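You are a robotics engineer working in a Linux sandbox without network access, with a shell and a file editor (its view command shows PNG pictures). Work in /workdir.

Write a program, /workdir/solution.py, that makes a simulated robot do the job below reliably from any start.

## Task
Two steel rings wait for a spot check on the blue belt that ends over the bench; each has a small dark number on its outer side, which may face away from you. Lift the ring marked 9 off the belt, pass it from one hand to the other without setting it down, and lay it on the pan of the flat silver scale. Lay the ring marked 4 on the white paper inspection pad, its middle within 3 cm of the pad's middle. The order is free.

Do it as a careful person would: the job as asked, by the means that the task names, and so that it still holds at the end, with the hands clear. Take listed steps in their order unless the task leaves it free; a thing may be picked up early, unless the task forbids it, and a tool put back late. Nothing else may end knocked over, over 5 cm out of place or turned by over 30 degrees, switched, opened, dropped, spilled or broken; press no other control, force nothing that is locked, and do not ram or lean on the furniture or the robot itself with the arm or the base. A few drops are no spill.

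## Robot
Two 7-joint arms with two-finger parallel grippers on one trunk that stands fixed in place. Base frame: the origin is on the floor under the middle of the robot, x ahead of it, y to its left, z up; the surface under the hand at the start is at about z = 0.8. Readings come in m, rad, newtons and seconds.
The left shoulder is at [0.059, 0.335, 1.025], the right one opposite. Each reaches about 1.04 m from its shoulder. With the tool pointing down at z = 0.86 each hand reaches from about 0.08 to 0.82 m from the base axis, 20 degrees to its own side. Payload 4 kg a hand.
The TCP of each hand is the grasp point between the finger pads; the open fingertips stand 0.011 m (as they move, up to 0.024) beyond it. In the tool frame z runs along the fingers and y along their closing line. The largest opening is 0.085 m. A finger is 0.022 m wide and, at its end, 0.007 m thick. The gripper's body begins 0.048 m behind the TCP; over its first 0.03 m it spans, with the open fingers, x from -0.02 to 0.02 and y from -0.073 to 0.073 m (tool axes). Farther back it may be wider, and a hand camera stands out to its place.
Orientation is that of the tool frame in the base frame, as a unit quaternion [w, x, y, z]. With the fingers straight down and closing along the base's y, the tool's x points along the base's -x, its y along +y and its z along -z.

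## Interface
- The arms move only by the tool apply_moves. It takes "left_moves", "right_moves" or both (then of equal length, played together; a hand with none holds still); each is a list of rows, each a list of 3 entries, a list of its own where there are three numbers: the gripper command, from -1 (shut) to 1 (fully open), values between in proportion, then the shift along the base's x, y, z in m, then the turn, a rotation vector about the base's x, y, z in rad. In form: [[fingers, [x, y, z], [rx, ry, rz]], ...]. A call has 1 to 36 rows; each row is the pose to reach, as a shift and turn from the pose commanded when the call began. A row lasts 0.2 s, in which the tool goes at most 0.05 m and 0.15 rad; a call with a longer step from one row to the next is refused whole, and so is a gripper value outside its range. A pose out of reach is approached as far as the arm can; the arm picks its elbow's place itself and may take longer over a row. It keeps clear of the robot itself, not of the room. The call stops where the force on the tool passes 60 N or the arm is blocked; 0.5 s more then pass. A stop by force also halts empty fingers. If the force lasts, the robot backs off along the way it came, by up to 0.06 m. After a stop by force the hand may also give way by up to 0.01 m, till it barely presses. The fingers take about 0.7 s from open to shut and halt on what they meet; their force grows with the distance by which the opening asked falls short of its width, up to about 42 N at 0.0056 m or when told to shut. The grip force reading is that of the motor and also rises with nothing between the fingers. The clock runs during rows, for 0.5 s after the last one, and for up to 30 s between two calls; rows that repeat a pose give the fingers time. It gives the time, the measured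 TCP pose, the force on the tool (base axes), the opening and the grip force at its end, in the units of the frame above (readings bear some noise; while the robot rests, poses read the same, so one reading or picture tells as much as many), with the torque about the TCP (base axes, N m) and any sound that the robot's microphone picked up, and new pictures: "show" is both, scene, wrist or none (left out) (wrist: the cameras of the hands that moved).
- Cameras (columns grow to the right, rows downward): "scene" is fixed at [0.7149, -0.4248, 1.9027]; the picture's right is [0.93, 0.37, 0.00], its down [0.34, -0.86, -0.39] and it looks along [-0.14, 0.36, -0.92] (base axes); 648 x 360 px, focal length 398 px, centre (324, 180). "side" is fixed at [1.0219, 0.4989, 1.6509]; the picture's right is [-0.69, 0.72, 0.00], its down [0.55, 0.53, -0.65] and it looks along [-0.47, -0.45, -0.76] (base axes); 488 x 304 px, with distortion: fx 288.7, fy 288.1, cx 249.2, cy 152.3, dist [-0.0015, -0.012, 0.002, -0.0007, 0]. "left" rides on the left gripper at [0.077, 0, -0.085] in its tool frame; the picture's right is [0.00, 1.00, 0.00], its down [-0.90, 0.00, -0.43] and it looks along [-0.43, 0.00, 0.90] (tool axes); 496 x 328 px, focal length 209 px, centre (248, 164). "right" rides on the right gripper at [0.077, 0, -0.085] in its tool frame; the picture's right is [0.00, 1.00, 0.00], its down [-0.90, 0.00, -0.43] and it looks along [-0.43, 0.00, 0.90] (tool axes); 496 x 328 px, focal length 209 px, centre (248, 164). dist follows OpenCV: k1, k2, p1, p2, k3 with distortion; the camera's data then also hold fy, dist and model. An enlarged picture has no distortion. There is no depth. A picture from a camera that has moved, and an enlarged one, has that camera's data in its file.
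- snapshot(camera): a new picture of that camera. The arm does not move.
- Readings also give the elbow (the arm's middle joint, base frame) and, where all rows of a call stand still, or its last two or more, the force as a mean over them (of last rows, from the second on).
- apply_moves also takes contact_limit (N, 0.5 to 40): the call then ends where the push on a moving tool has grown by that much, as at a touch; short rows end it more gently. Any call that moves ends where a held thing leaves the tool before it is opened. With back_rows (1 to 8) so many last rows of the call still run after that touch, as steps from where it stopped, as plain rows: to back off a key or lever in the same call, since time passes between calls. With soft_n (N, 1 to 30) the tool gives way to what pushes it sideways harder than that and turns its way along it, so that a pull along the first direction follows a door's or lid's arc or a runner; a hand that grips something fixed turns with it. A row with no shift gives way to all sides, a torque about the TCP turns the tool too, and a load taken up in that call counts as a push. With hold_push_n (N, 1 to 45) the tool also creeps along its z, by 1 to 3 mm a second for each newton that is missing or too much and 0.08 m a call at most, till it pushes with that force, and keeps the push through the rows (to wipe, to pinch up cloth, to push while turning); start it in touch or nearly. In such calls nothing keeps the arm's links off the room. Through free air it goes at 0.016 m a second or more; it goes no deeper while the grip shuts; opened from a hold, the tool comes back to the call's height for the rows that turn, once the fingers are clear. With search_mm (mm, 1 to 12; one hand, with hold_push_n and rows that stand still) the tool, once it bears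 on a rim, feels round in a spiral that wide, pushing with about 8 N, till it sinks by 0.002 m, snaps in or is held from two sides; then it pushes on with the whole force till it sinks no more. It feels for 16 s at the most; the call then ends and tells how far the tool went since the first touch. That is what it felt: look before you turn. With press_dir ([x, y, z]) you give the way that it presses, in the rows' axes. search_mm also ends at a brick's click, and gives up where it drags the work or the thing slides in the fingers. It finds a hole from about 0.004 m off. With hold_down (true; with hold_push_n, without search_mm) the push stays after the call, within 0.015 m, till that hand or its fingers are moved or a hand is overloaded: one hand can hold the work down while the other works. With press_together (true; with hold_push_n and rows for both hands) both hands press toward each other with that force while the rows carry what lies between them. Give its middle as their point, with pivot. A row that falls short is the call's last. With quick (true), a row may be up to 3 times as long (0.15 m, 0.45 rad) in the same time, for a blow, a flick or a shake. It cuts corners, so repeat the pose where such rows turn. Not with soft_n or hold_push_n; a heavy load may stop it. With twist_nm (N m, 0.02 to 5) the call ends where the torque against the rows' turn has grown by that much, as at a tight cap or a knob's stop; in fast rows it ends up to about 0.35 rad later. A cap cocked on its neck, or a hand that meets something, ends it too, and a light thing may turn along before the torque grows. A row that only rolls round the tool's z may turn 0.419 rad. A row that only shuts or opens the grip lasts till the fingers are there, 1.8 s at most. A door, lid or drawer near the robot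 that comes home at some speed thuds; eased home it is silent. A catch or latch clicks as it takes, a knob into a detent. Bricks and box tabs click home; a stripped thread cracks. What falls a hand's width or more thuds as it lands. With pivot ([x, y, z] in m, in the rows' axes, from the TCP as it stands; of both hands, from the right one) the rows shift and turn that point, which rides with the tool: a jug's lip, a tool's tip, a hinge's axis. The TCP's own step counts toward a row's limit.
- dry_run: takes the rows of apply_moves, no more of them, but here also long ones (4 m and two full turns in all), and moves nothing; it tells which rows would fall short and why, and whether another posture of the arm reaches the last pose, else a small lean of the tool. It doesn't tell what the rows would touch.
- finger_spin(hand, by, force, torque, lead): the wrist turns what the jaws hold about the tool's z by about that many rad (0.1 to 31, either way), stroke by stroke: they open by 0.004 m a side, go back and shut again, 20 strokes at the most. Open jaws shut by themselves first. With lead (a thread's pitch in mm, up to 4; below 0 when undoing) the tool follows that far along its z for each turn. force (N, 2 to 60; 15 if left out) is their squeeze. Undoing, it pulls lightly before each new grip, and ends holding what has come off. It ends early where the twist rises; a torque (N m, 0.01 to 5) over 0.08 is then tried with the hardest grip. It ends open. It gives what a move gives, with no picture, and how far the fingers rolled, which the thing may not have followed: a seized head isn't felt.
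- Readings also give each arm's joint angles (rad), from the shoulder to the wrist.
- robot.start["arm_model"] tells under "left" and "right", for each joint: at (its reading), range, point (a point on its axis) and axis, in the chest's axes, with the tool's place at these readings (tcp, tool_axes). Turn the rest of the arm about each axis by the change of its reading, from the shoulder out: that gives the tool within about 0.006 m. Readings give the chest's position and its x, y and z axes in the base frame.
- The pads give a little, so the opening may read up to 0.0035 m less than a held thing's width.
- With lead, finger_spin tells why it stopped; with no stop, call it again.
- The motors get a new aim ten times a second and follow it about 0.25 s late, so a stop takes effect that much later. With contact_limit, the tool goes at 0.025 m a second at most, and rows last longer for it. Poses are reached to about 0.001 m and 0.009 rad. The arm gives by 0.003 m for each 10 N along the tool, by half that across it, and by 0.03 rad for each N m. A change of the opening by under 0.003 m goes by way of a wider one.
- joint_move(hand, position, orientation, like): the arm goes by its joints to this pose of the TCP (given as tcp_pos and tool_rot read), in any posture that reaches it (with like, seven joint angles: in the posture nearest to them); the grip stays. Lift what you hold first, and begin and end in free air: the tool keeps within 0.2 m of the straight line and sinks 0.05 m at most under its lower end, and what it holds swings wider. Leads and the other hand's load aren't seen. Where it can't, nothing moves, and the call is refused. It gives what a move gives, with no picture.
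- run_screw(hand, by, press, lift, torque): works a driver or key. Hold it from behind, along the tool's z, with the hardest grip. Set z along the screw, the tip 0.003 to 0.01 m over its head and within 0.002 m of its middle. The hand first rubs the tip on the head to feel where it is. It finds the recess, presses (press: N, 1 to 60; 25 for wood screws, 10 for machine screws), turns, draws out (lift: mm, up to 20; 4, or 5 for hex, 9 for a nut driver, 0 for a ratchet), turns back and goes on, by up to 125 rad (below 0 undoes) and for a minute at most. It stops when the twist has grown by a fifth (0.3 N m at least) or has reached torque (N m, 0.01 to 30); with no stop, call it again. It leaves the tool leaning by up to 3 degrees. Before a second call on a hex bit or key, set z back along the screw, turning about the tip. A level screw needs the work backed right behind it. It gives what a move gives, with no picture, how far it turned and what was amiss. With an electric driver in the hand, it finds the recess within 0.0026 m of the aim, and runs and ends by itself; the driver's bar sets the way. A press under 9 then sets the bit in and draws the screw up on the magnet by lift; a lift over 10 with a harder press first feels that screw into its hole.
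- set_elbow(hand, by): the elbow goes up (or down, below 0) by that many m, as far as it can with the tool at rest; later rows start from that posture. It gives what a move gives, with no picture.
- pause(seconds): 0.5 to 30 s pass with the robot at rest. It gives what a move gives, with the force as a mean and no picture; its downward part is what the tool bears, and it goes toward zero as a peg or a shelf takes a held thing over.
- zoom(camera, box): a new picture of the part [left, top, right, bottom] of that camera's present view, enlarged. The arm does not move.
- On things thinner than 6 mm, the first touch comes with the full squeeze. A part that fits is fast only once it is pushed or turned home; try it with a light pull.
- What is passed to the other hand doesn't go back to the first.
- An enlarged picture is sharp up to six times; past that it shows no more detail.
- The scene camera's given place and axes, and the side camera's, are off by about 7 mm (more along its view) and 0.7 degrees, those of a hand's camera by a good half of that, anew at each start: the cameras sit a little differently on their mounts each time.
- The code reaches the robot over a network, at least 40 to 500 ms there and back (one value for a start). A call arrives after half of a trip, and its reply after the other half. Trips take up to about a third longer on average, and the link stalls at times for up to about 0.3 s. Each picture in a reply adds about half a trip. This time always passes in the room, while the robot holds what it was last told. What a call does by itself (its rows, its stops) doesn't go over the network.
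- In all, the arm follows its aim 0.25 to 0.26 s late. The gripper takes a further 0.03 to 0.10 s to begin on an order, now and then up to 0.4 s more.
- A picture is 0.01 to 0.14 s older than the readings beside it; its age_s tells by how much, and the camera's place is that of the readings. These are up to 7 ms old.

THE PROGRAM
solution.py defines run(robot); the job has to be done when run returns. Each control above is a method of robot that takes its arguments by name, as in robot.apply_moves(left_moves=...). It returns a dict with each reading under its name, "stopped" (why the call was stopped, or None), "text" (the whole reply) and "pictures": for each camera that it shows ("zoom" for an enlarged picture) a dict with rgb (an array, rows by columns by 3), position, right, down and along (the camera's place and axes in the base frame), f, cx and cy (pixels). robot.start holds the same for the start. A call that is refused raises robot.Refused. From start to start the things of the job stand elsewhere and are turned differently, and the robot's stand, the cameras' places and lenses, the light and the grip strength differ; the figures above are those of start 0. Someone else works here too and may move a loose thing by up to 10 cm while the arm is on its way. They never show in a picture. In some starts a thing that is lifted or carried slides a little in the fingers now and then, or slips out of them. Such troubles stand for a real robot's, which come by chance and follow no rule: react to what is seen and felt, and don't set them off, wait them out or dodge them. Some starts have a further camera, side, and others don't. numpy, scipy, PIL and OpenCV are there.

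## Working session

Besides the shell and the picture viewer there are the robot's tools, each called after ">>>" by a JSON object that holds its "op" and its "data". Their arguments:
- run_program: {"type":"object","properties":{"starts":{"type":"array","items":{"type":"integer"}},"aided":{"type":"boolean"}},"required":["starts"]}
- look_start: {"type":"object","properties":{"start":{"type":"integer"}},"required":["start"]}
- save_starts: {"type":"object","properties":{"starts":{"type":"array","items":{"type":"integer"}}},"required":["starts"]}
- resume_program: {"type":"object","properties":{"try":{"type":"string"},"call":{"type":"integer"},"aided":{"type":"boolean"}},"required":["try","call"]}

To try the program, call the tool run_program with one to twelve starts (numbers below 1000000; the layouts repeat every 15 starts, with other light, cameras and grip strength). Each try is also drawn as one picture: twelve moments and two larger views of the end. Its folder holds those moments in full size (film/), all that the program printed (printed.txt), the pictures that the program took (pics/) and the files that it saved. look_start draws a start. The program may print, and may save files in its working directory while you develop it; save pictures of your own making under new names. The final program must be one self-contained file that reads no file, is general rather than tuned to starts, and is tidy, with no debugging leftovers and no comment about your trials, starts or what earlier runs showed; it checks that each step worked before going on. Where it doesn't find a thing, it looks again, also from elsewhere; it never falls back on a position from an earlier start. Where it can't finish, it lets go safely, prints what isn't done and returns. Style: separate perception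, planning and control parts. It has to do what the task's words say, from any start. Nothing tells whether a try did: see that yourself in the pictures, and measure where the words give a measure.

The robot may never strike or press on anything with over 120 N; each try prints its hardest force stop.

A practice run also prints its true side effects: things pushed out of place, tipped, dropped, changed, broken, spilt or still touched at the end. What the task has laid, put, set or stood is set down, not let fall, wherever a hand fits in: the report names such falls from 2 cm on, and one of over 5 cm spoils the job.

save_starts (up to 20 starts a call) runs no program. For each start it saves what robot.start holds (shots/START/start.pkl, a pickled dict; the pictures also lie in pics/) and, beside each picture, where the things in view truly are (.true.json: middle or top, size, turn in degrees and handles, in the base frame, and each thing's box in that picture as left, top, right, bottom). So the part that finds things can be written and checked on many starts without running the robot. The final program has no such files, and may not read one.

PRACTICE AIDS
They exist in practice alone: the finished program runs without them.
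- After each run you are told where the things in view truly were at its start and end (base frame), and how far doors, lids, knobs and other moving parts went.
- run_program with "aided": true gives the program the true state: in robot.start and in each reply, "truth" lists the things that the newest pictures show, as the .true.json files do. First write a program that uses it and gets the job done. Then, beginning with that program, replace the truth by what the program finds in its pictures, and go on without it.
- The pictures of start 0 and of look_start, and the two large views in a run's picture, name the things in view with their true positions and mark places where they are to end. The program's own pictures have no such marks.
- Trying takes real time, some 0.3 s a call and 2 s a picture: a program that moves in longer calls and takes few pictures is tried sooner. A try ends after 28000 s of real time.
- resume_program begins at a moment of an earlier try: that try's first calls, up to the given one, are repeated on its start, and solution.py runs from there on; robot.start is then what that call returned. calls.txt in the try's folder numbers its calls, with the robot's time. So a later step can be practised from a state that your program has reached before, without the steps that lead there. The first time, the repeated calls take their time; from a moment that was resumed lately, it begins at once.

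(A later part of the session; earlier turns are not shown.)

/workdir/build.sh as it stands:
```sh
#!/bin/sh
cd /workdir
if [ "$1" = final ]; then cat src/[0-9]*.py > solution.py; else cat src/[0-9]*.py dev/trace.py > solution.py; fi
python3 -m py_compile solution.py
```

```bash
cd /workdir; cut -c1-190 runs/008_start2/trace.txt | grep -v -E "^    (fit_ring|slab_has|find_belt)" | head -130
```

```text
    camera_offset  P[0.41  0.209 1.092]lean180.0h180 -> [[-0.002 -0.005 -0.008],0.553] (0.7s)
    camera_offset  P[ 0.447 -0.109  1.117]lean179.8h180 -> [[ 0.001 -0.002 -0.009],0.543] (0.4s)
  R t2.5 rows4  [ 0.447 -0.109  1.13 ] h180 t0 err [ 0.2 -1.3  0.4] q [ 0.2  0.4 -0.4  1.2  0.1  1.6  2.5] el1.42 w0.0853 F [ 0.5  0.5 -0.1]  
  R t6.5 call  [ 0.42 -0.37  1.14] h70 t28 err [ 0.1  0.2 -0.1] q [-1.   0.1 -0.5  1.5 -0.4  1.5  1.7] el1.44 w0.0853 F [ 0.   0.3 -0.2]  
    camera_offset  P[ 0.42 -0.37  1.14]lean152.1h70 -> [[-0. -0. -0.],0.711] (0.6s)
  L t8.7 rows5  [0.41  0.209 1.13 ] h180 t0 err [ 0.   0.4 -0.6] q [-0.5  0.3 -1.1  1.4  0.2  1.6  2.6] el1.43 w0.0853 F [ 0.8  0.2 -0.5]  
  L t17.0 call  [0.64 0.3  1.24] h0 t36 err [ 0.1 -0.2 -0.7] q [ 0.1  0.2 -0.   1.2  0.1  1.1 -0.1] el1.44 w0.0853 F [ 0.5 -0.9 -0.4]  
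    camera_offset  P[0.64  0.3   1.241]lean144.1h-0 -> [[-0. -0. -0.],0.694] (0.7s)
>> survey_belt 
  L t19.4 rows5  [0.615 0.282 1.24 ] h0 t36 err [-0.8  0.9 -0.7] q [ 0.1  0.2 -0.   1.2  0.1  1.1 -0.1] el1.44 w0.0853 F [0.1 0.6 0.1]  
  L t21.0 rows4  [0.615 0.282 1.24 ] h0 t36 err [-0.9  0.7 -0.6] q [ 0.1  0.2 -0.   1.2  0.1  1.1 -0.1] el1.44 w0.0853 F [-0.3 -0.1 -0.7]  
>> search_slab  inspection pad
    find_slab  inspection pad P[ 0.44 -0.05  0.8 ]lean0.0h0 [0.220,0.500] -> P[0.477 0.086 0.809]lean0.0h159 (0.7s)
>> search_slab  scale
    find_slab  scale P[ 0.44 -0.05  0.8 ]lean0.0h0 [0.220,0.500] -> P[ 0.372 -0.323  0.818]lean0.0h0 (0.8s)
>> read_numbers 
    read_digit  P[0.677 0.302 0.893]lean0.4h0 -> {4: 0.0, 9: 0.0} (0.0s)
    read_digit  P[0.88  0.268 0.892]lean0.4h-0 -> {4: 0.53, 9: 0.73} (0.0s)
    read_digit  P[0.662 0.297 0.892]lean0.5h-0 -> {4: 0.85, 9: 0.71} (0.1s)
    read_digit  P[0.866 0.262 0.889]lean0.4h-0 -> {4: 0.14, 9: 0.2} (0.1s)
    read_digit  P[0.668 0.302 0.888]lean0.1h0 -> {4: 0.93, 9: 0.68} (0.1s)
    read_digit  P[0.871 0.266 0.887]lean0.1h-0 -> {4: 0.15, 9: 0.17} (0.0s)
>> pick  left ring4@P[0.677 0.302 0.893]lean0.4h0
  L t25.9 rows3  [0.615 0.282 1.24 ] h0 t36 err [-0.9  0.7 -0.6] q [ 0.1  0.2 -0.   1.2  0.1  1.1 -0.1] el1.44 w0.0853 F [-0.4 -0.3  0.2]  
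    choose_grip  left ring4@P[0.677 0.302 0.893]lean0.4h0 -> [0,P[-0.003  0.     0.009]lean145.0h0] (0.2s)
  L t29.9 rows16  [0.674 0.303 0.933] h-0 t35 err [-0.1  0.2 -0. ] q [ 0.1  0.5  0.   1.8  0.1  0.2 -0.1] el1.39 w0.0853 F [ 0.4 -0.8 -0.6]  
  L t31.1 rows2  [0.675 0.304 0.933] h0 t35 err [ 0.3  0.1 -0. ] q [ 0.1  0.5  0.   1.8  0.1  0.2 -0.1] el1.39 w0.0853 F [1.  0.4 0.2]  
  L t33.1 rows2 feel [0.675 0.304 0.901] h0 t35 err [-0.5  0.5 -0.3] q [ 0.1  0.6  0.   1.8  0.1  0.2 -0.1] el1.38 w0.0853 F [ 0.  -0.2 -0.2]  
  L t34.5 rows3  [0.675 0.304 0.901] h0 t35 err [-0.2  0.3 -0.6] q [ 0.1  0.6  0.   1.8  0.1  0.2 -0.1] el1.38 w0.0799 F [0.6 1.8 0.3]  
  L t36.1 rows5  [0.67  0.304 0.937] h0 t35 err [-1.1  0.7 -0.8] q [ 0.1  0.5  0.   1.8  0.1  0.3 -0.1] el1.40 w0.0799 F [ 0.   0.2 -3.6]  
>> lay  left inspection pad
>> carry_off_belt  left
  L t40.0 rows16  [0.449 0.292 0.939] h-70 t35 err [ 0.7  0.  -0.4] q [-1.2  0.7 -1.3  2.   0.2  0.7  1.2] el1.34 w0.0799 F [ 0.2  0.  -3.6]  
  L t42.2 call0.0685715336639765  [0.449 0.292 0.939] h-70 t35 err [ 0.8  0.3 -0.4] q [-0.9  0.4 -0.7  2.  -0.5  0.8  1.8] el1.41 w0.0799 F [ 0.3  0.2 -5.2]  
    choose_laying  left P[0.477 0.086 0.822]lean0.0h0 -> -80 (0.1s)
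  L t44.5 rows8  [0.458 0.197 0.901] h-80 t35 err [ 1.7 -1.1 -1.7] q [-0.7  0.6 -0.8  2.  -0.4  0.6  1.7] el1.38 w0.0799 F [-0.3  0.7 -3.5]  
    find_slab  inspection pad P[0.477 0.086 0.809]lean0.0h159 0.130 -> P[0.494 0.092 0.809]lean0.0h159 (0.3s)
    GRIP left [-2.7 -0.2  9.5] tilt34.1 roll-0.1
    choose_laying  left P[0.494 0.092 0.822]lean0.0h0 -> -70 (0.1s)
  L t47.6 rows9  [0.493 0.095 0.861] h-70 t34 err [ 1.5 -1.1  1.1] q [-0.3  0.7 -0.7  2.  -0.4  0.2  1.4] el1.36 w0.0799 F [-0.5  0.8 -4.6]  
    GRIP left [-3.  -0.3  9.2] tilt33.7 roll-0.2
>> set_down  left P[0.494 0.092 0.822]lean0.0h0 -70
  L t49.1 rows3  [0.493 0.095 0.845] h-70 t34 err [ 0.7 -0.2 -0. ] q [-0.3  0.7 -0.7  2.  -0.4  0.2  1.4] el1.35 w0.0799 F [-0.1 -0.7 -4.2]  
  L t50.6 rows2 feel [0.493 0.095 0.823] h-70 t34 err [-0.2  0.6 -7.1] q [-0.3  0.7 -0.7  2.1 -0.4  0.2  1.4] el1.34 w0.0799 F [ 1.1  0.6 -1.6] stopped in row 1 (left hand): the force on the
  L t52.0 rows3  [0.493 0.095 0.83 ] h-70 t34 err [ 0.5 -0.7  0.3] q [-0.3  0.7 -0.7  2.1 -0.4  0.2  1.4] el1.34 w0.0851 F [ 0.2 -0.1  0. ]  
  L t53.6 rows5  [0.493 0.095 0.88 ] h-70 t34 err [-0.6 -1.   0.1] q [-0.3  0.6 -0.7  2.  -0.4  0.3  1.4] el1.38 w0.0851 F [ 0.1 -0.1  0.2]  
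>> inspect  left ring4@P[0.494 0.092 0.821]lean0.2h0 inspection pad
  L t54.8 rows3  [0.493 0.095 0.88 ] h-70 t34 err [-0.4 -0.9  0.3] q [-0.3  0.6 -0.7  2.  -0.4  0.3  1.4] el1.37 w0.0851 F [ 0.1  0.1 -0.2]  
  L t57.0 rows8  [0.484 0.14  0.972] h-80 t30 err [ 0.5 -1.8 -0.3] q [-0.4  0.4 -0.7  1.8 -0.3  0.8  1.4] el1.41 w0.0851 F [0.4 0.1 0.6]  
    find_slab  inspection pad P[0.494 0.092 0.809]lean0.0h159 0.130 -> P[0.494 0.092 0.809]lean0.0h160 (0.3s)
>> pick  left ring9@P[0.88  0.268 0.892]lean0.3h-0
  L t58.8 rows3  [0.484 0.14  0.972] h-80 t30 err [ 0.5 -1.8 -0.2] q [-0.4  0.4 -0.7  1.8 -0.3  0.8  1.4] el1.41 w0.0851 F [ 0.5 -0.4  0. ]  
    choose_grip  left ring9@P[0.88  0.268 0.892]lean0.3h-0 -> [0,P[-0.004  0.     0.008]lean127.0h0] (0.2s)
  L t63.7 rows20  [0.876 0.268 0.932] h0 t53 err [-0.  -1.   0.6] q [ 0.2  0.9  0.2  1.3 -0.8  0.   0.6] el1.30 w0.0851 F [-0.5  0.1  0.5]  
  L t64.9 rows2  [0.878 0.269 0.932] h-0 t53 err [ 0.2 -1.   0.5] q [ 0.2  0.9  0.2  1.3 -0.8  0.   0.6] el1.30 w0.0851 F [0.4 0.4 1.3]  
  L t65.8 rows2  [0.878 0.268 0.933] h-0 t53 err [ 1.  -0.4  0.1] q [ 0.2  0.9  0.2  1.3 -0.8  0.   0.6] el1.30 w0.0851 F [ 0.5  0.6 -1.1]  
  L t66.8 rows2  [0.878 0.269 0.933] h-0 t53 err [ 0.7 -0.3  0. ] q [ 0.2  0.9  0.2  1.3 -0.8  0.   0.6] el1.30 w0.0851 F [-0.3 -0.1 -0.6]  
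  L t68.9 rows2 feel [0.878 0.269 0.901] h-0 t53 err [-0.9 -0.5 -0.4] q [ 0.2  0.9  0.1  1.4 -0.7 -0.   0.6] el1.28 w0.0851 F [-0.7  0.6 -0.1]  
  L t70.2 rows3  [0.878 0.269 0.901] h-0 t53 err [-0.8 -0.1 -0.5] q [ 0.1  0.9  0.1  1.4 -0.7 -0.   0.6] el1.28 w0.0795 F [-0.8 -0.2 -0.5]  
  L t71.8 rows5  [0.872 0.269 0.935] h-0 t53 err [ 0.2 -1.9 -0.7] q [ 0.2  0.8  0.2  1.4 -0.7  0.   0.6] el1.31 w0.0795 F [-0.2 -0.1 -4.3]  
>> hand_over  ring9@P[0.874 0.271 0.927]lean0.3h-0
>> carry_off_belt  left
  L t76.9 rows22  [0.449 0.291 0.939] h-70 t53 err [-0.4  0.2 -0. ] q [-1.4  1.1 -1.4  2.1  0.3  0.6  1.2] el1.22 w0.0795 F [-0.1  0.2 -4.7]  
  L t79.9 call0.1442474542054193  [0.449 0.291 0.939] h-70 t53 err [-0.6  0.3  0.1] q [-1.1  0.7 -0.8  2.1 -0.7  0.8  2.2] el1.37 w0.0795 F [-0.1  0.2 -4.3]  
  L t83.8 rows16  [ 0.409 -0.008  0.867] h-80 t53 err [ 0.1 -0.7  0.6] q [-0.5  1.3 -1.4  2.3 -1.  -0.4  2.3] el1.15 w0.0795 F [ 0.   0.6 -5.3]  
  L t88.8 call0.1573407074099733  [ 0.409 -0.008  0.867] h-80 t53 err [ 0.1 -0.8  0.6] q [-0.3  0.9 -0.9  2.3  0.8 -0.3  0.3] el1.30 w0.0795 F [-0.2 -0.2 -3.7]  
    GRIP left [-2.3 -0.2  8.5] tilt54.1 roll-0.2
    taking_grip P[-0.002 -0.     0.009]lean125.9h-0 -> [130,P[-0.006 -0.033  0.019]lean152.0h0] (0.0s)
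    taking_grip P[-0.002 -0.     0.009]lean125.9h-0 -> [130,P[-0.006 -0.033  0.019]lean152.0h0] (0.0s)
  R t90.8 rows3  [ 0.42 -0.37  1.14] h70 t28 err [-0.1  0.2 -0.1] q [-1.   0.1 -0.5  1.5 -0.4  1.5  1.7] el1.44 w0.0325 F [ 0.4 -1.1  0.6]  
  R t94.8 rows17  [ 0.402 -0.072  0.965] h50 t28 err [ 0.5 -0.3 -0.2] q [-0.1  0.2 -0.7  2.1 -0.1  0.4  0.4] el1.44 w0.0325 F [ 0.8 -0.2 -1.1]  
    GRIP left [-2.3 -0.2  8.3] tilt54.4 roll-0.3
  R t96.2 rows3  [ 0.414 -0.057  0.929] h50 t28 err [ 1.   1.1 -0.1] q [ 0.1  0.3 -0.6  2.2  0.   0.3  0.3] el1.43 w0.0325 F [ 0.3 -1.3  0.1]  
    GRIP left [-2.3 -0.2  8.4] tilt54.4 roll-0.2
  R t97.5 rows3  [ 0.422 -0.047  0.905] h50 t28 err [0.9 0.4 0.2] q [ 0.2  0.3 -0.5  2.2  0.1  0.2  0.2] el1.42 w0.0325 F [ 0.6 -0.2  0. ]  
    GRIP left [-2.2 -0.3  8.3] tilt54.8 roll0.3
  R t98.7 rows2  [ 0.422 -0.047  0.905] h50 t29 err [ 0.7  0.2 -0. ] q [ 0.2  0.3 -0.5  2.2  0.1  0.2  0.2] el1.42 w0.0325 F [ 0.1 -0.2 -0.2]  
  R t99.6 rows2  [ 0.423 -0.047  0.905] h50 t29 err [ 1.5  0.3 -0.1] q [ 0.2  0.3 -0.5  2.2  0.1  0.2  0.2] el1.42 w0.0325 F [-0.5  0.5 -0.3]  
  R t100.6 rows2  [ 0.423 -0.047  0.905] h50 t29 err [ 0.3 -0.4 -0.2] q [ 0.2  0.3 -0.5  2.2  0.1  0.2  0.2] el1.42 w0.0325 F [-0.3 -0.3  1.1]  
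  R t101.6 rows2  [ 0.422 -0.048  0.905] h50 t29 err [ 0.3 -0.2 -0.3] q [ 0.2  0.3 -0.5  2.2  0.1  0.2  0.2] el1.42 w0.0325 F [0.7 0.2 0.2]  
  R t103.6 rows2 feel [ 0.432 -0.035  0.877] h50 t29 err [-0.2  0.9  1. ] q [ 0.3  0.4 -0.4  2.2  0.1  0.1  0.2] el1.41 w0.0325 F [-0.1  0.1  0.6]  
  R t105.2 rows3  [ 0.432 -0.035  0.877] h50 t29 err [0.3 0.6 0.5] q [ 0.3  0.4 -0.4  2.2  0.1  0.1  0.2] el1.41 w0.013 F [-0.9  2.3  0.5]  
  L t106.6 rows3  [ 0.409 -0.008  0.867] h-80 t53 err [-0.3 -0.8  0.4] q [-0.3  0.9 -0.9  2.3  0.8 -0.3  0.3] el1.30 w0.0853 F [-0.3  0.4 -1. ]  
  L t108.3 rows6  [0.402 0.036 0.9  ] h-80 t53 err [-0.3 -0.6 -0.1] q [-0.6  0.9 -1.1  2.3  1.  -0.1  0.3] el1.29 w0.0853 F [-0.2  0.3  0. ]  
  L t109.7 rows4  [0.393 0.083 0.976] h-80 t53 err [-0.5 -0.7  0.3] q [-0.9  1.  -1.6  2.3  0.9  0.4  0.3] el1.25 w0.0853 F [ 0.9 -0.2  0. ]  
>> lay  right scale
>> carry_off_belt  right
  L t114.4 rows20  [0.64 0.3  1.24] h0 t36 err [ 2.2 -1.3  0.5] q [-0.7  0.4 -1.2  1.2  0.7  1.2 -0.5] el1.42 w0.0853 F [-0.4 -0.2  0. ]  
    choose_laying  right P[ 0.391 -0.323  0.831]lean0.0h0 -> 70 (0.1s)
  R t119.2 rows20  [ 0.382 -0.444  0.919] h70 t28 err [ 1.4 -0.5  0.3] q [-1.6  0.8 -1.4  2.   0.4  0.9  1.3] el1.32 w0.013 F [-0.8 -0.6 -4.5]  
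  R t121.5 call0.08716647286501655  [ 0.382 -0.444  0.919] h70 t28 err [ 1.2 -0.6  0.3] q [-1.2  0.4 -0.7  2.  -0.2  0.9  2. ] el1.40 w0.013 F [-0.2 -0.5 -3.1]  
    find_slab  scale P[ 0.372 -0.323  0.818]lean0.0h0 0.130 -> P[ 0.389 -0.32   0.818]lean0.0h0 (0.5s)
    GRIP right [ -6.2 -33.7  18.4] tilt27.8 roll0.3
    choose_laying  right P[ 0.407 -0.32   0.831]lean0.0h0 -> 70 (0.1s)
  R t124.8 rows9  [ 0.437 -0.337  0.879] h70 t28 err [0.8 0.5 0.5] q [-0.9  0.5 -0.7  2.1 -0.3  0.6  1.7] el1.39 w0.013 F [ 0.2  0.4 -3.8]  
    GRIP right [ -6.2 -33.7  18.4] tilt27.8 roll0.3
>> set_down  right P[ 0.407 -0.32   0.831]lean0.0h0 70
  R t126.3 rows3  [ 0.437 -0.337  0.863] h70 t28 err [1.2 0.7 0.4] q [-0.9  0.6 -0.7  2.1 -0.3  0.6  1.8] el1.38 w0.013 F [ 0.6  0.1 -3.7]  
  R t127.8 rows2 feel [ 0.437 -0.337  0.841] h70 t28 err [ 0.3  0.8 -7.6] q [-0.9  0.6 -0.7  2.1 -0.2  0.5  1.8] el1.37 w0.013 F [-1.1  0.2 -2.9] stopped in row 1 (right hand): the force on 
  R t129.2 rows3  [ 0.436 -0.338  0.849] h70 t28 err [0.2 0.  1. ] q [-0.9  0.6 -0.7  2.1 -0.2  0.5  1.8] el1.38 w0.032 F [-0.3 -0.9  0.4]  
  R t130.8 rows5  [ 0.436 -0.338  0.899] h70 t28 err [-0.3 -1.5 -0.6] q [-0.9  0.5 -0.7  2.1 -0.3  0.7  1.7] el1.40 w0.032 F [-0.1 -0.1  0.4]  
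>> inspect  right ring9@P[ 0.406 -0.321  0.831]lean0.1h-0 scale
  R t132.6 rows3  [ 0.436 -0.338  0.899] h70 t28 err [-0.3 -1.5 -0.2] q [-0.9  0.5 -0.7  2.1 -0.3  0.7  1.7] el1.40 w0.0846 F [-0.4  0.4  0.1]  
  R t134.6 rows7  [ 0.39  -0.365  0.98 ] h70 t30 err [ 0.1 -0.7 -0.1] q [-1.2  0.3 -0.8  2.  -0.4  1.   1.9] el1.43 w0.0846 F [ 0.7 -0.4 -0.1]  
    find_slab  scale P[ 0.389 -0.32   0.818]lean0.0h0 0.130 -> P[ 0.391 -0.319  0.818]lean0.0h0 (0.5s)
>> inspect  left ring4@P[0.493 0.093 0.821]lean0.4h0 inspection pad
  R t138.0 rows10  [ 0.42 -0.37  1.14] h70 t28 err [ 0.3 -0.2 -0.6] q [-1.2  0.2 -0.8  1.5 -0.4  1.5  1.6] el1.44 w0.0846 F [-0.3  0.  -0.2]  
  L t139.2 rows3  [0.64 0.3  1.24] h0 t36 err [ 2.5 -1.3  0.5] q [-0.7  0.4 -1.2  1.2  0.7  1.2 -0.5] el1.41 w0.0853 F [ 0.5 -0.6 -0.2]  
  L t143.3 rows17  [0.482 0.141 0.972] h-80 t30 err [ 2.8 -1.2 -1.3] q [-0.8  0.9 -1.6  1.8  0.7  0.9  0.4] el1.28 w0.0853 F [-0.8  0.1 -0.4]  
  L t146.4 call0.13162740731608746  [0.482 0.141 0.972] h-80 t30 err [ 2.7 -1.1 -1.5] q [-0.4  0.4 -0.7  1.8 -0.3  0.8  1.4] el1.41 w0.0853 F [-0.9 -0.6  0.3]  
    find_slab  inspection pad P[0.494 0.092 0.809]lean0.0h160 0.130 -> P[0.492 0.092 0.809]lean0.0h160 (0.3s)
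  L t151.0 rows17  [0.64 0.3  1.24] h0 t36 err [ 2.1 -0.6  1.9] q [-0.2  0.2 -0.3  1.2  0.2  1.1 -0.2] el1.43 w0.0853 F [-0.4  0.4  0.4]  
```

View /workdir/runs/008_start2/film.png

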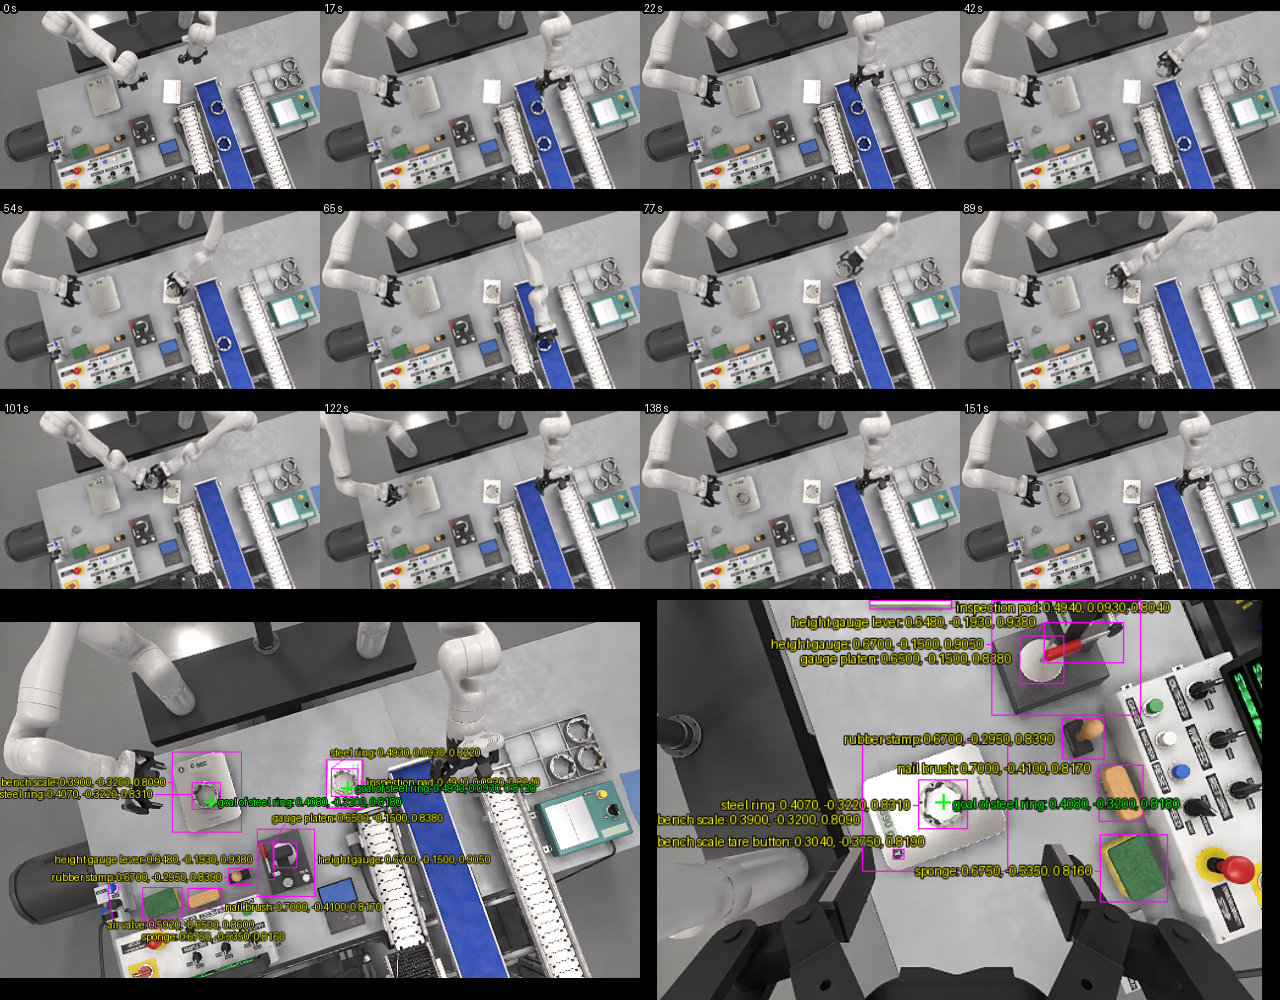

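```bash
cd /workdir
cp -r src /tmp/src_v1; mkdir -p backup; ./build.sh final; cp solution.py backup/v1.py; ./build.sh
```

```text
(no output)
```

>>> {"op": "run_program", "data": {"starts": [1,9,11,13,14]}}

```text
start 1: the program ran to its end; ended at 195 s after 116 calls; force stops 0; side effects: none; picture: runs/009_start1/film.png
truly, at the start (base frame, m): steel ring middle [0.824, 0.277, 0.893], turned 160.0 degrees; bench scale pan top [0.408, -0.32, 0.818], turned -90.0 degrees; steel ring middle [0.686, 0.303, 0.893], turned 140.0 degrees; inspection pad middle [0.493, -0.103, 0.804], turned 103.0 degrees; height gauge lever middle [0.648, -0.193, 0.938], turned to -0.0 degrees (shut 0.0, open 60.0); bench scale middle [0.39, -0.32, 0.809], turned -90.0 degrees; gauge platen middle [0.65, -0.15, 0.838], slid to -0.0 (shut 0.0, open 0.055)
truly, at the end (base frame, m): steel ring middle [0.409, -0.325, 0.831], turned 91.0 degrees; bench scale pan top [0.408, -0.32, 0.818], turned -90.0 degrees; steel ring middle [0.494, -0.104, 0.822], turned 58.0 degrees; inspection pad middle [0.493, -0.103, 0.804], turned 103.0 degrees; bench scale middle [0.39, -0.32, 0.809], turned -90.0 degrees; bench scale tare button middle [0.304, -0.375, 0.819], slid to -0.0 (shut 0.0, open 0.002); height gauge lever middle [0.648, -0.193, 0.938], turned to -0.0 degrees (shut 0.0, open 60.0); rubber stamp middle [0.67, -0.295, 0.839], turned -90.0 degrees; nail brush middle [0.7, -0.41, 0.817], turned -88.0 degrees; air valve middle [0.592, -0.65, 0.86], turned to 0.0 degrees (shut 0.0, open 90.0); gauge platen middle [0.65, -0.15, 0.838], slid to -0.0 (shut 0.0, open 0.055); height gauge middle [0.67, -0.15, 0.905], turned -90.0 degrees; sponge middle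 [0.675, -0.535, 0.816]
truly, parts that move: height gauge lever turns from 0 (shut) to 60 (open) degrees: -0 at the start, -0 to -0 on the way, -0 at the end; gauge platen slides from 0 (shut) to 55 (open) mm: -0 at the start, -0 to -0 on the way, -0 at the end; bench scale tare button slides from 0 (shut) to 2 (open) mm: -0 at the start, -0 to -0 on the way, -0 at the end; air valve turns from 0 (shut) to 90 (open) degrees: 0 at the start, 0 to 0 on the way, 0 at the end; ramp roller turns from 0 (shut) to 360 (open) degrees: 0 at the start, 0 to 0 on the way, 0 at the end; ramp roller turns from 0 (shut) to 360 (open) degrees: 0 at the start, 0 to 0 on the way, 0 at the end; ramp roller turns from 0 (shut) to 360 (open) degrees: 0 at the start, 0 to 0 on the way, 0 at the end; ramp roller turns from 0 (shut) to 360 (open) degrees: 0 at the start, 0 to 0 on the way, 0 at the end
Ring 9: the ring slipped out of the left hand; trying again.
Ring 9 was passed from hand to hand and laid on the scale.
Ring 4 was laid on the inspection pad.

start 9: the program ran to its end; ended at 155 s after 96 calls; force stops 0; side effects: none; picture: runs/009_start9/film.png
truly, at the start (base frame, m): steel ring middle [1.018, 0.356, 0.893], turned -127.0 degrees; bench scale pan top [0.408, -0.27, 0.818], turned -90.0 degrees; steel ring middle [0.846, 0.338, 0.893], turned -99.0 degrees; inspection pad middle [0.366, -0.018, 0.804], turned 34.0 degrees; height gauge lever middle [0.648, -0.143, 0.938], turned to -0.0 degrees (shut 0.0, open 60.0); gauge platen middle [0.65, -0.1, 0.838], slid to -0.0 (shut 0.0, open 0.055); height gauge middle [0.67, -0.1, 0.905], turned -90.0 degrees; bench scale middle [0.39, -0.27, 0.809], turned -90.0 degrees; rubber stamp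 middle [0.67, -0.245, 0.839], turned -90.0 degrees; height gauge zero button middle [0.735, -0.055, 0.839], slid to -0.0 (shut 0.0, open 0.004); bench scale tare button middle [0.304, -0.325, 0.819], slid to -0.0 (shut 0.0, open 0.002); gauge start button middle [0.775, -0.245, 0.864], slid to -0.0 (shut 0.0, open 0.004); tool drawer middle [0.403, -0.28, 0.687], slid to 0.0 (shut 0.0, open 0.36); mastering button middle [0.775, -0.3, 0.864], slid to -0.0 (shut 0.0, open 0.004); nail brush middle [0.7, -0.36, 0.817], turned -88.0 degrees
truly, at the end (base frame, m): steel ring middle [0.41, -0.271, 0.831], turned 174.0 degrees; bench scale pan top [0.408, -0.27, 0.818], turned -90.0 degrees; steel ring middle [0.366, -0.02, 0.822], turned -179.0 degrees; inspection pad middle [0.366, -0.018, 0.804], turned 34.0 degrees; bench scale tare button middle [0.304, -0.325, 0.819], slid to -0.0 (shut 0.0, open 0.002); bench scale middle [0.39, -0.27, 0.809], turned -90.0 degrees; height gauge lever middle [0.648, -0.143, 0.938], turned to -0.0 degrees (shut 0.0, open 60.0); air valve middle [0.592, -0.6, 0.86], turned to 0.0 degrees (shut 0.0, open 90.0); rubber stamp middle [0.67, -0.245, 0.839], turned -90.0 degrees; nail brush middle [0.7, -0.36, 0.817], turned -88.0 degrees; sponge middle [0.675, -0.485, 0.816]; belt speed dial middle [0.775, -0.415, 0.87], turned to 60.0 degrees (shut 0.0, open 120.0); reset button middle [0.775, -0.355, 0.864], slid to -0.0 (shut 0.0, open 0.004)
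truly, parts that move: height gauge lever turns from 0 (shut) to 60 (open) degrees: -0 at the start, -0 to -0 on the way, -0 at the end; gauge platen slides from 0 (shut) to 55 (open) mm: -0 at the start, -0 to -0 on the way, -0 at the end; height gauge zero button slides from 0 (shut) to 4 (open) mm: -0 at the start, -0 to -0 on the way, -0 at the end; bench scale tare button slides from 0 (shut) to 2 (open) mm: -0 at the start, -0 to -0 on the way, -0 at the end; gauge start button slides from 0 (shut) to 4 (open) mm: -0 at the start, -0 to -0 on the way, -0 at the end; tool drawer slides from 0 (shut) to 360 (open) mm: 0 at the start, 0 to 0 on the way, 0 at the end; mastering button slides from 0 (shut) to 4 (open) mm: -0 at the start, -0 to -0 on the way, -0 at the end; air valve turns from 0 (shut) to 90 (open) degrees: 0 at the start, 0 to 0 on the way, 0 at the end
Ring 9: the left hand did not arrive: stopped in row 5 (left hand): the arm was blocked; the commanded pose is now the measured one; trying again.
Ring 9 was passed from hand to hand and laid on the scale.
Ring 4 was laid on the inspection pad.

start 11: the program ran to its end; ended at 164 s after 107 calls; force stops 0; side effects: none; picture: runs/009_start11/film.png
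truly, at the start (base frame, m): steel ring middle [0.828, 0.277, 0.893], turned -116.0 degrees; bench scale pan top [0.408, -0.32, 0.818], turned -90.0 degrees; steel ring middle [0.557, 0.291, 0.893], turned -155.0 degrees; inspection pad middle [0.495, -0.063, 0.804], turned -78.0 degrees; height gauge lever middle [0.648, -0.193, 0.938], turned to -0.0 degrees (shut 0.0, open 60.0); bench scale middle [0.39, -0.32, 0.809], turned -90.0 degrees; gauge platen middle [0.65, -0.15, 0.838], slid to -0.0 (shut 0.0, open 0.055); height gauge middle [0.67, -0.15, 0.905], turned -90.0 degrees; bench scale tare button middle [0.304, -0.375, 0.819], slid to -0.0 (shut 0.0, open 0.002)
truly, at the end (base frame, m): steel ring middle [0.41, -0.32, 0.831], turned 169.0 degrees; bench scale pan top [0.408, -0.32, 0.818], turned -90.0 degrees; steel ring middle [0.494, -0.06, 0.822], turned 125.0 degrees; inspection pad middle [0.495, -0.063, 0.804], turned -78.0 degrees; bench scale middle [0.39, -0.32, 0.809], turned -90.0 degrees; bench scale tare button middle [0.304, -0.375, 0.819], slid to -0.0 (shut 0.0, open 0.002); height gauge lever middle [0.648, -0.193, 0.938], turned to -0.0 degrees (shut 0.0, open 60.0); rubber stamp middle [0.67, -0.295, 0.839], turned -90.0 degrees; nail brush middle [0.7, -0.41, 0.817], turned -88.0 degrees; air valve middle [0.592, -0.65, 0.86], turned to 0.0 degrees (shut 0.0, open 90.0); gauge platen middle [0.65, -0.15, 0.838], slid to -0.0 (shut 0.0, open 0.055); height gauge middle [0.67, -0.15, 0.905], turned -90.0 degrees; sponge middle [0.675, -0.535, 0.816]
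truly, parts that move: height gauge lever turns from 0 (shut) to 60 (open) degrees: -0 at the start, -0 to -0 on the way, -0 at the end; gauge platen slides from 0 (shut) to 55 (open) mm: -0 at the start, -0 to -0 on the way, -0 at the end; bench scale tare button slides from 0 (shut) to 2 (open) mm: -0 at the start, -0 to -0 on the way, -0 at the end; air valve turns from 0 (shut) to 90 (open) degrees: 0 at the start, 0 to 0 on the way, 0 at the end; mastering button slides from 0 (shut) to 4 (open) mm: -0 at the start, -0 to -0 on the way, -0 at the end; height gauge zero button slides from 0 (shut) to 4 (open) mm: -0 at the start, -0 to -0 on the way, -0 at the end; tool drawer slides from 0 (shut) to 360 (open) mm: 0 at the start, 0 to 0 on the way, 0 at the end; gauge start button slides from 0 (shut) to 4 (open) mm: -0 at the start, -0 to -0 on the way, -0 at the end
Ring 9: the ring slipped out of the left hand; trying again.
Ring 9 was passed from hand to hand and laid on the scale.
Ring 4 was laid on the inspection pad.

start 13: the program ran to its end; ended at 168 s after 84 calls; force stops 0; side effects: ring doesn't lie flat; steel ring was let fall 5 cm into its place; picture: runs/009_start13/film.png
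truly, at the start (base frame, m): steel ring middle [0.951, 0.326, 0.893], turned -77.0 degrees; bench scale pan top [0.408, -0.27, 0.818], turned -90.0 degrees; steel ring middle [0.763, 0.334, 0.893], turned -162.0 degrees; inspection pad middle [0.452, 0.226, 0.804], turned -107.0 degrees; height gauge lever middle [0.648, -0.143, 0.938], turned to -0.0 degrees (shut 0.0, open 60.0); bench scale middle [0.39, -0.27, 0.809], turned -90.0 degrees; gauge platen middle [0.65, -0.1, 0.838], slid to -0.0 (shut 0.0, open 0.055); height gauge middle [0.67, -0.1, 0.905], turned -90.0 degrees; bench scale tare button middle [0.304, -0.325, 0.819], slid to -0.0 (shut 0.0, open 0.002)
truly, at the end (base frame, m): steel ring middle [0.41, -0.27, 0.831], turned -138.0 degrees; bench scale pan top [0.408, -0.27, 0.818], turned -90.0 degrees; steel ring middle [0.444, 0.324, 0.819], turned 131.0 degrees; inspection pad middle [0.452, 0.226, 0.804], turned -107.0 degrees; bench scale tare button middle [0.304, -0.325, 0.819], slid to -0.0 (shut 0.0, open 0.002); bench scale middle [0.39, -0.27, 0.809], turned -90.0 degrees; height gauge lever middle [0.648, -0.143, 0.938], turned to -0.0 degrees (shut 0.0, open 60.0); rubber stamp middle [0.67, -0.245, 0.839], turned -90.0 degrees; nail brush middle [0.7, -0.36, 0.817], turned -88.0 degrees; sponge middle [0.675, -0.485, 0.816]; belt speed dial middle [0.775, -0.415, 0.87], turned to 60.0 degrees (shut 0.0, open 120.0)
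truly, parts that move: height gauge lever turns from 0 (shut) to 60 (open) degrees: -0 at the start, -0 to -0 on the way, -0 at the end; gauge platen slides from 0 (shut) to 55 (open) mm: -0 at the start, -0 to -0 on the way, -0 at the end; bench scale tare button slides from 0 (shut) to 2 (open) mm: -0 at the start, -0 to -0 on the way, -0 at the end; air valve turns from 0 (shut) to 90 (open) degrees: 0 at the start, 0 to 0 on the way, 0 at the end; belt speed dial turns from 0 (shut) to 120 (open) degrees: 60 at the start, 60 to 60 on the way, 60 at the end; reset button slides from 0 (shut) to 4 (open) mm: -0 at the start, -0 to -0 on the way, -0 at the end; ramp roller turns from 0 (shut) to 360 (open) degrees: 0 at the start, 0 to 0 on the way, 0 at the end; ramp roller turns from 0 (shut) to 360 (open) degrees: 0 at the start, 0 to 0 on the way, 0 at the end
Ring 4: there is no room to lay ring 4 down; trying again.
Ring 4: there is no room to lay ring 4 down; trying again.
Ring 4: there is no room to lay ring 4 down; trying again.
Ring 4: there is no room to lay ring 4 down; trying again.
Ring 4: there is no room to lay ring 4 down; trying again.
Ring 4: there is no room to lay ring 4 down; trying again.
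Ring 4: there is no room to lay ring 4 down; trying again.
Ring 4: there is no room to lay ring 4 down; trying again.
Ring 9 was passed from hand to hand and laid on the scale.
Not done: ring 4 was not laid on the inspection pad.

start 14: the program ran to its end; ended at 179 s after 96 calls; force stops 0; side effects: none; picture: runs/009_start14/film.png
truly, at the start (base frame, m): steel ring middle [0.866, 0.252, 0.893], turned -118.0 degrees; bench scale pan top [0.408, -0.37, 0.818], turned -90.0 degrees; steel ring middle [0.566, 0.26, 0.893], turned -66.0 degrees; inspection pad middle [0.366, 0.033, 0.804], turned -127.0 degrees; height gauge lever middle [0.648, -0.243, 0.938], turned to -0.0 degrees (shut 0.0, open 60.0); bench scale middle [0.39, -0.37, 0.809], turned -90.0 degrees; bench scale tare button middle [0.304, -0.425, 0.819], slid to -0.0 (shut 0.0, open 0.002)
truly, at the end (base frame, m): steel ring middle [0.409, -0.372, 0.831], turned -179.0 degrees; bench scale pan top [0.408, -0.37, 0.818], turned -90.0 degrees; steel ring middle [0.367, 0.034, 0.822], turned -149.0 degrees; inspection pad middle [0.366, 0.033, 0.804], turned -127.0 degrees; height gauge lever middle [0.648, -0.243, 0.938], turned to -0.0 degrees (shut 0.0, open 60.0); bench scale middle [0.39, -0.37, 0.809], turned -90.0 degrees; bench scale tare button middle [0.304, -0.425, 0.819], slid to -0.0 (shut 0.0, open 0.002); rubber stamp middle [0.67, -0.345, 0.839], turned -90.0 degrees; gauge platen middle [0.65, -0.2, 0.838], slid to -0.0 (shut 0.0, open 0.055); height gauge middle [0.67, -0.2, 0.905], turned -90.0 degrees; nail brush middle [0.7, -0.46, 0.817], turned -88.0 degrees
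truly, parts that move: height gauge lever turns from 0 (shut) to 60 (open) degrees: -0 at the start, -0 to -0 on the way, -0 at the end; bench scale tare button slides from 0 (shut) to 2 (open) mm: -0 at the start, -0 to -0 on the way, -0 at the end; gauge platen slides from 0 (shut) to 55 (open) mm: -0 at the start, -0 to -0 on the way, -0 at the end; gauge start button slides from 0 (shut) to 4 (open) mm: -0 at the start, -0 to -0 on the way, -0 at the end; height gauge zero button slides from 0 (shut) to 4 (open) mm: -0 at the start, -0 to -0 on the way, -0 at the end; ramp roller turns from 0 (shut) to 360 (open) degrees: 0 at the start, 0 to 0 on the way, 0 at the end; ramp roller turns from 0 (shut) to 360 (open) degrees: 0 at the start, 0 to 0 on the way, 0 at the end; ramp roller turns from 0 (shut) to 360 (open) degrees: 0 at the start, 0 to 0 on the way, 0 at the end
Ring 9 was passed from hand to hand and laid on the scale.
Ring 4 was laid on the inspection pad.
```

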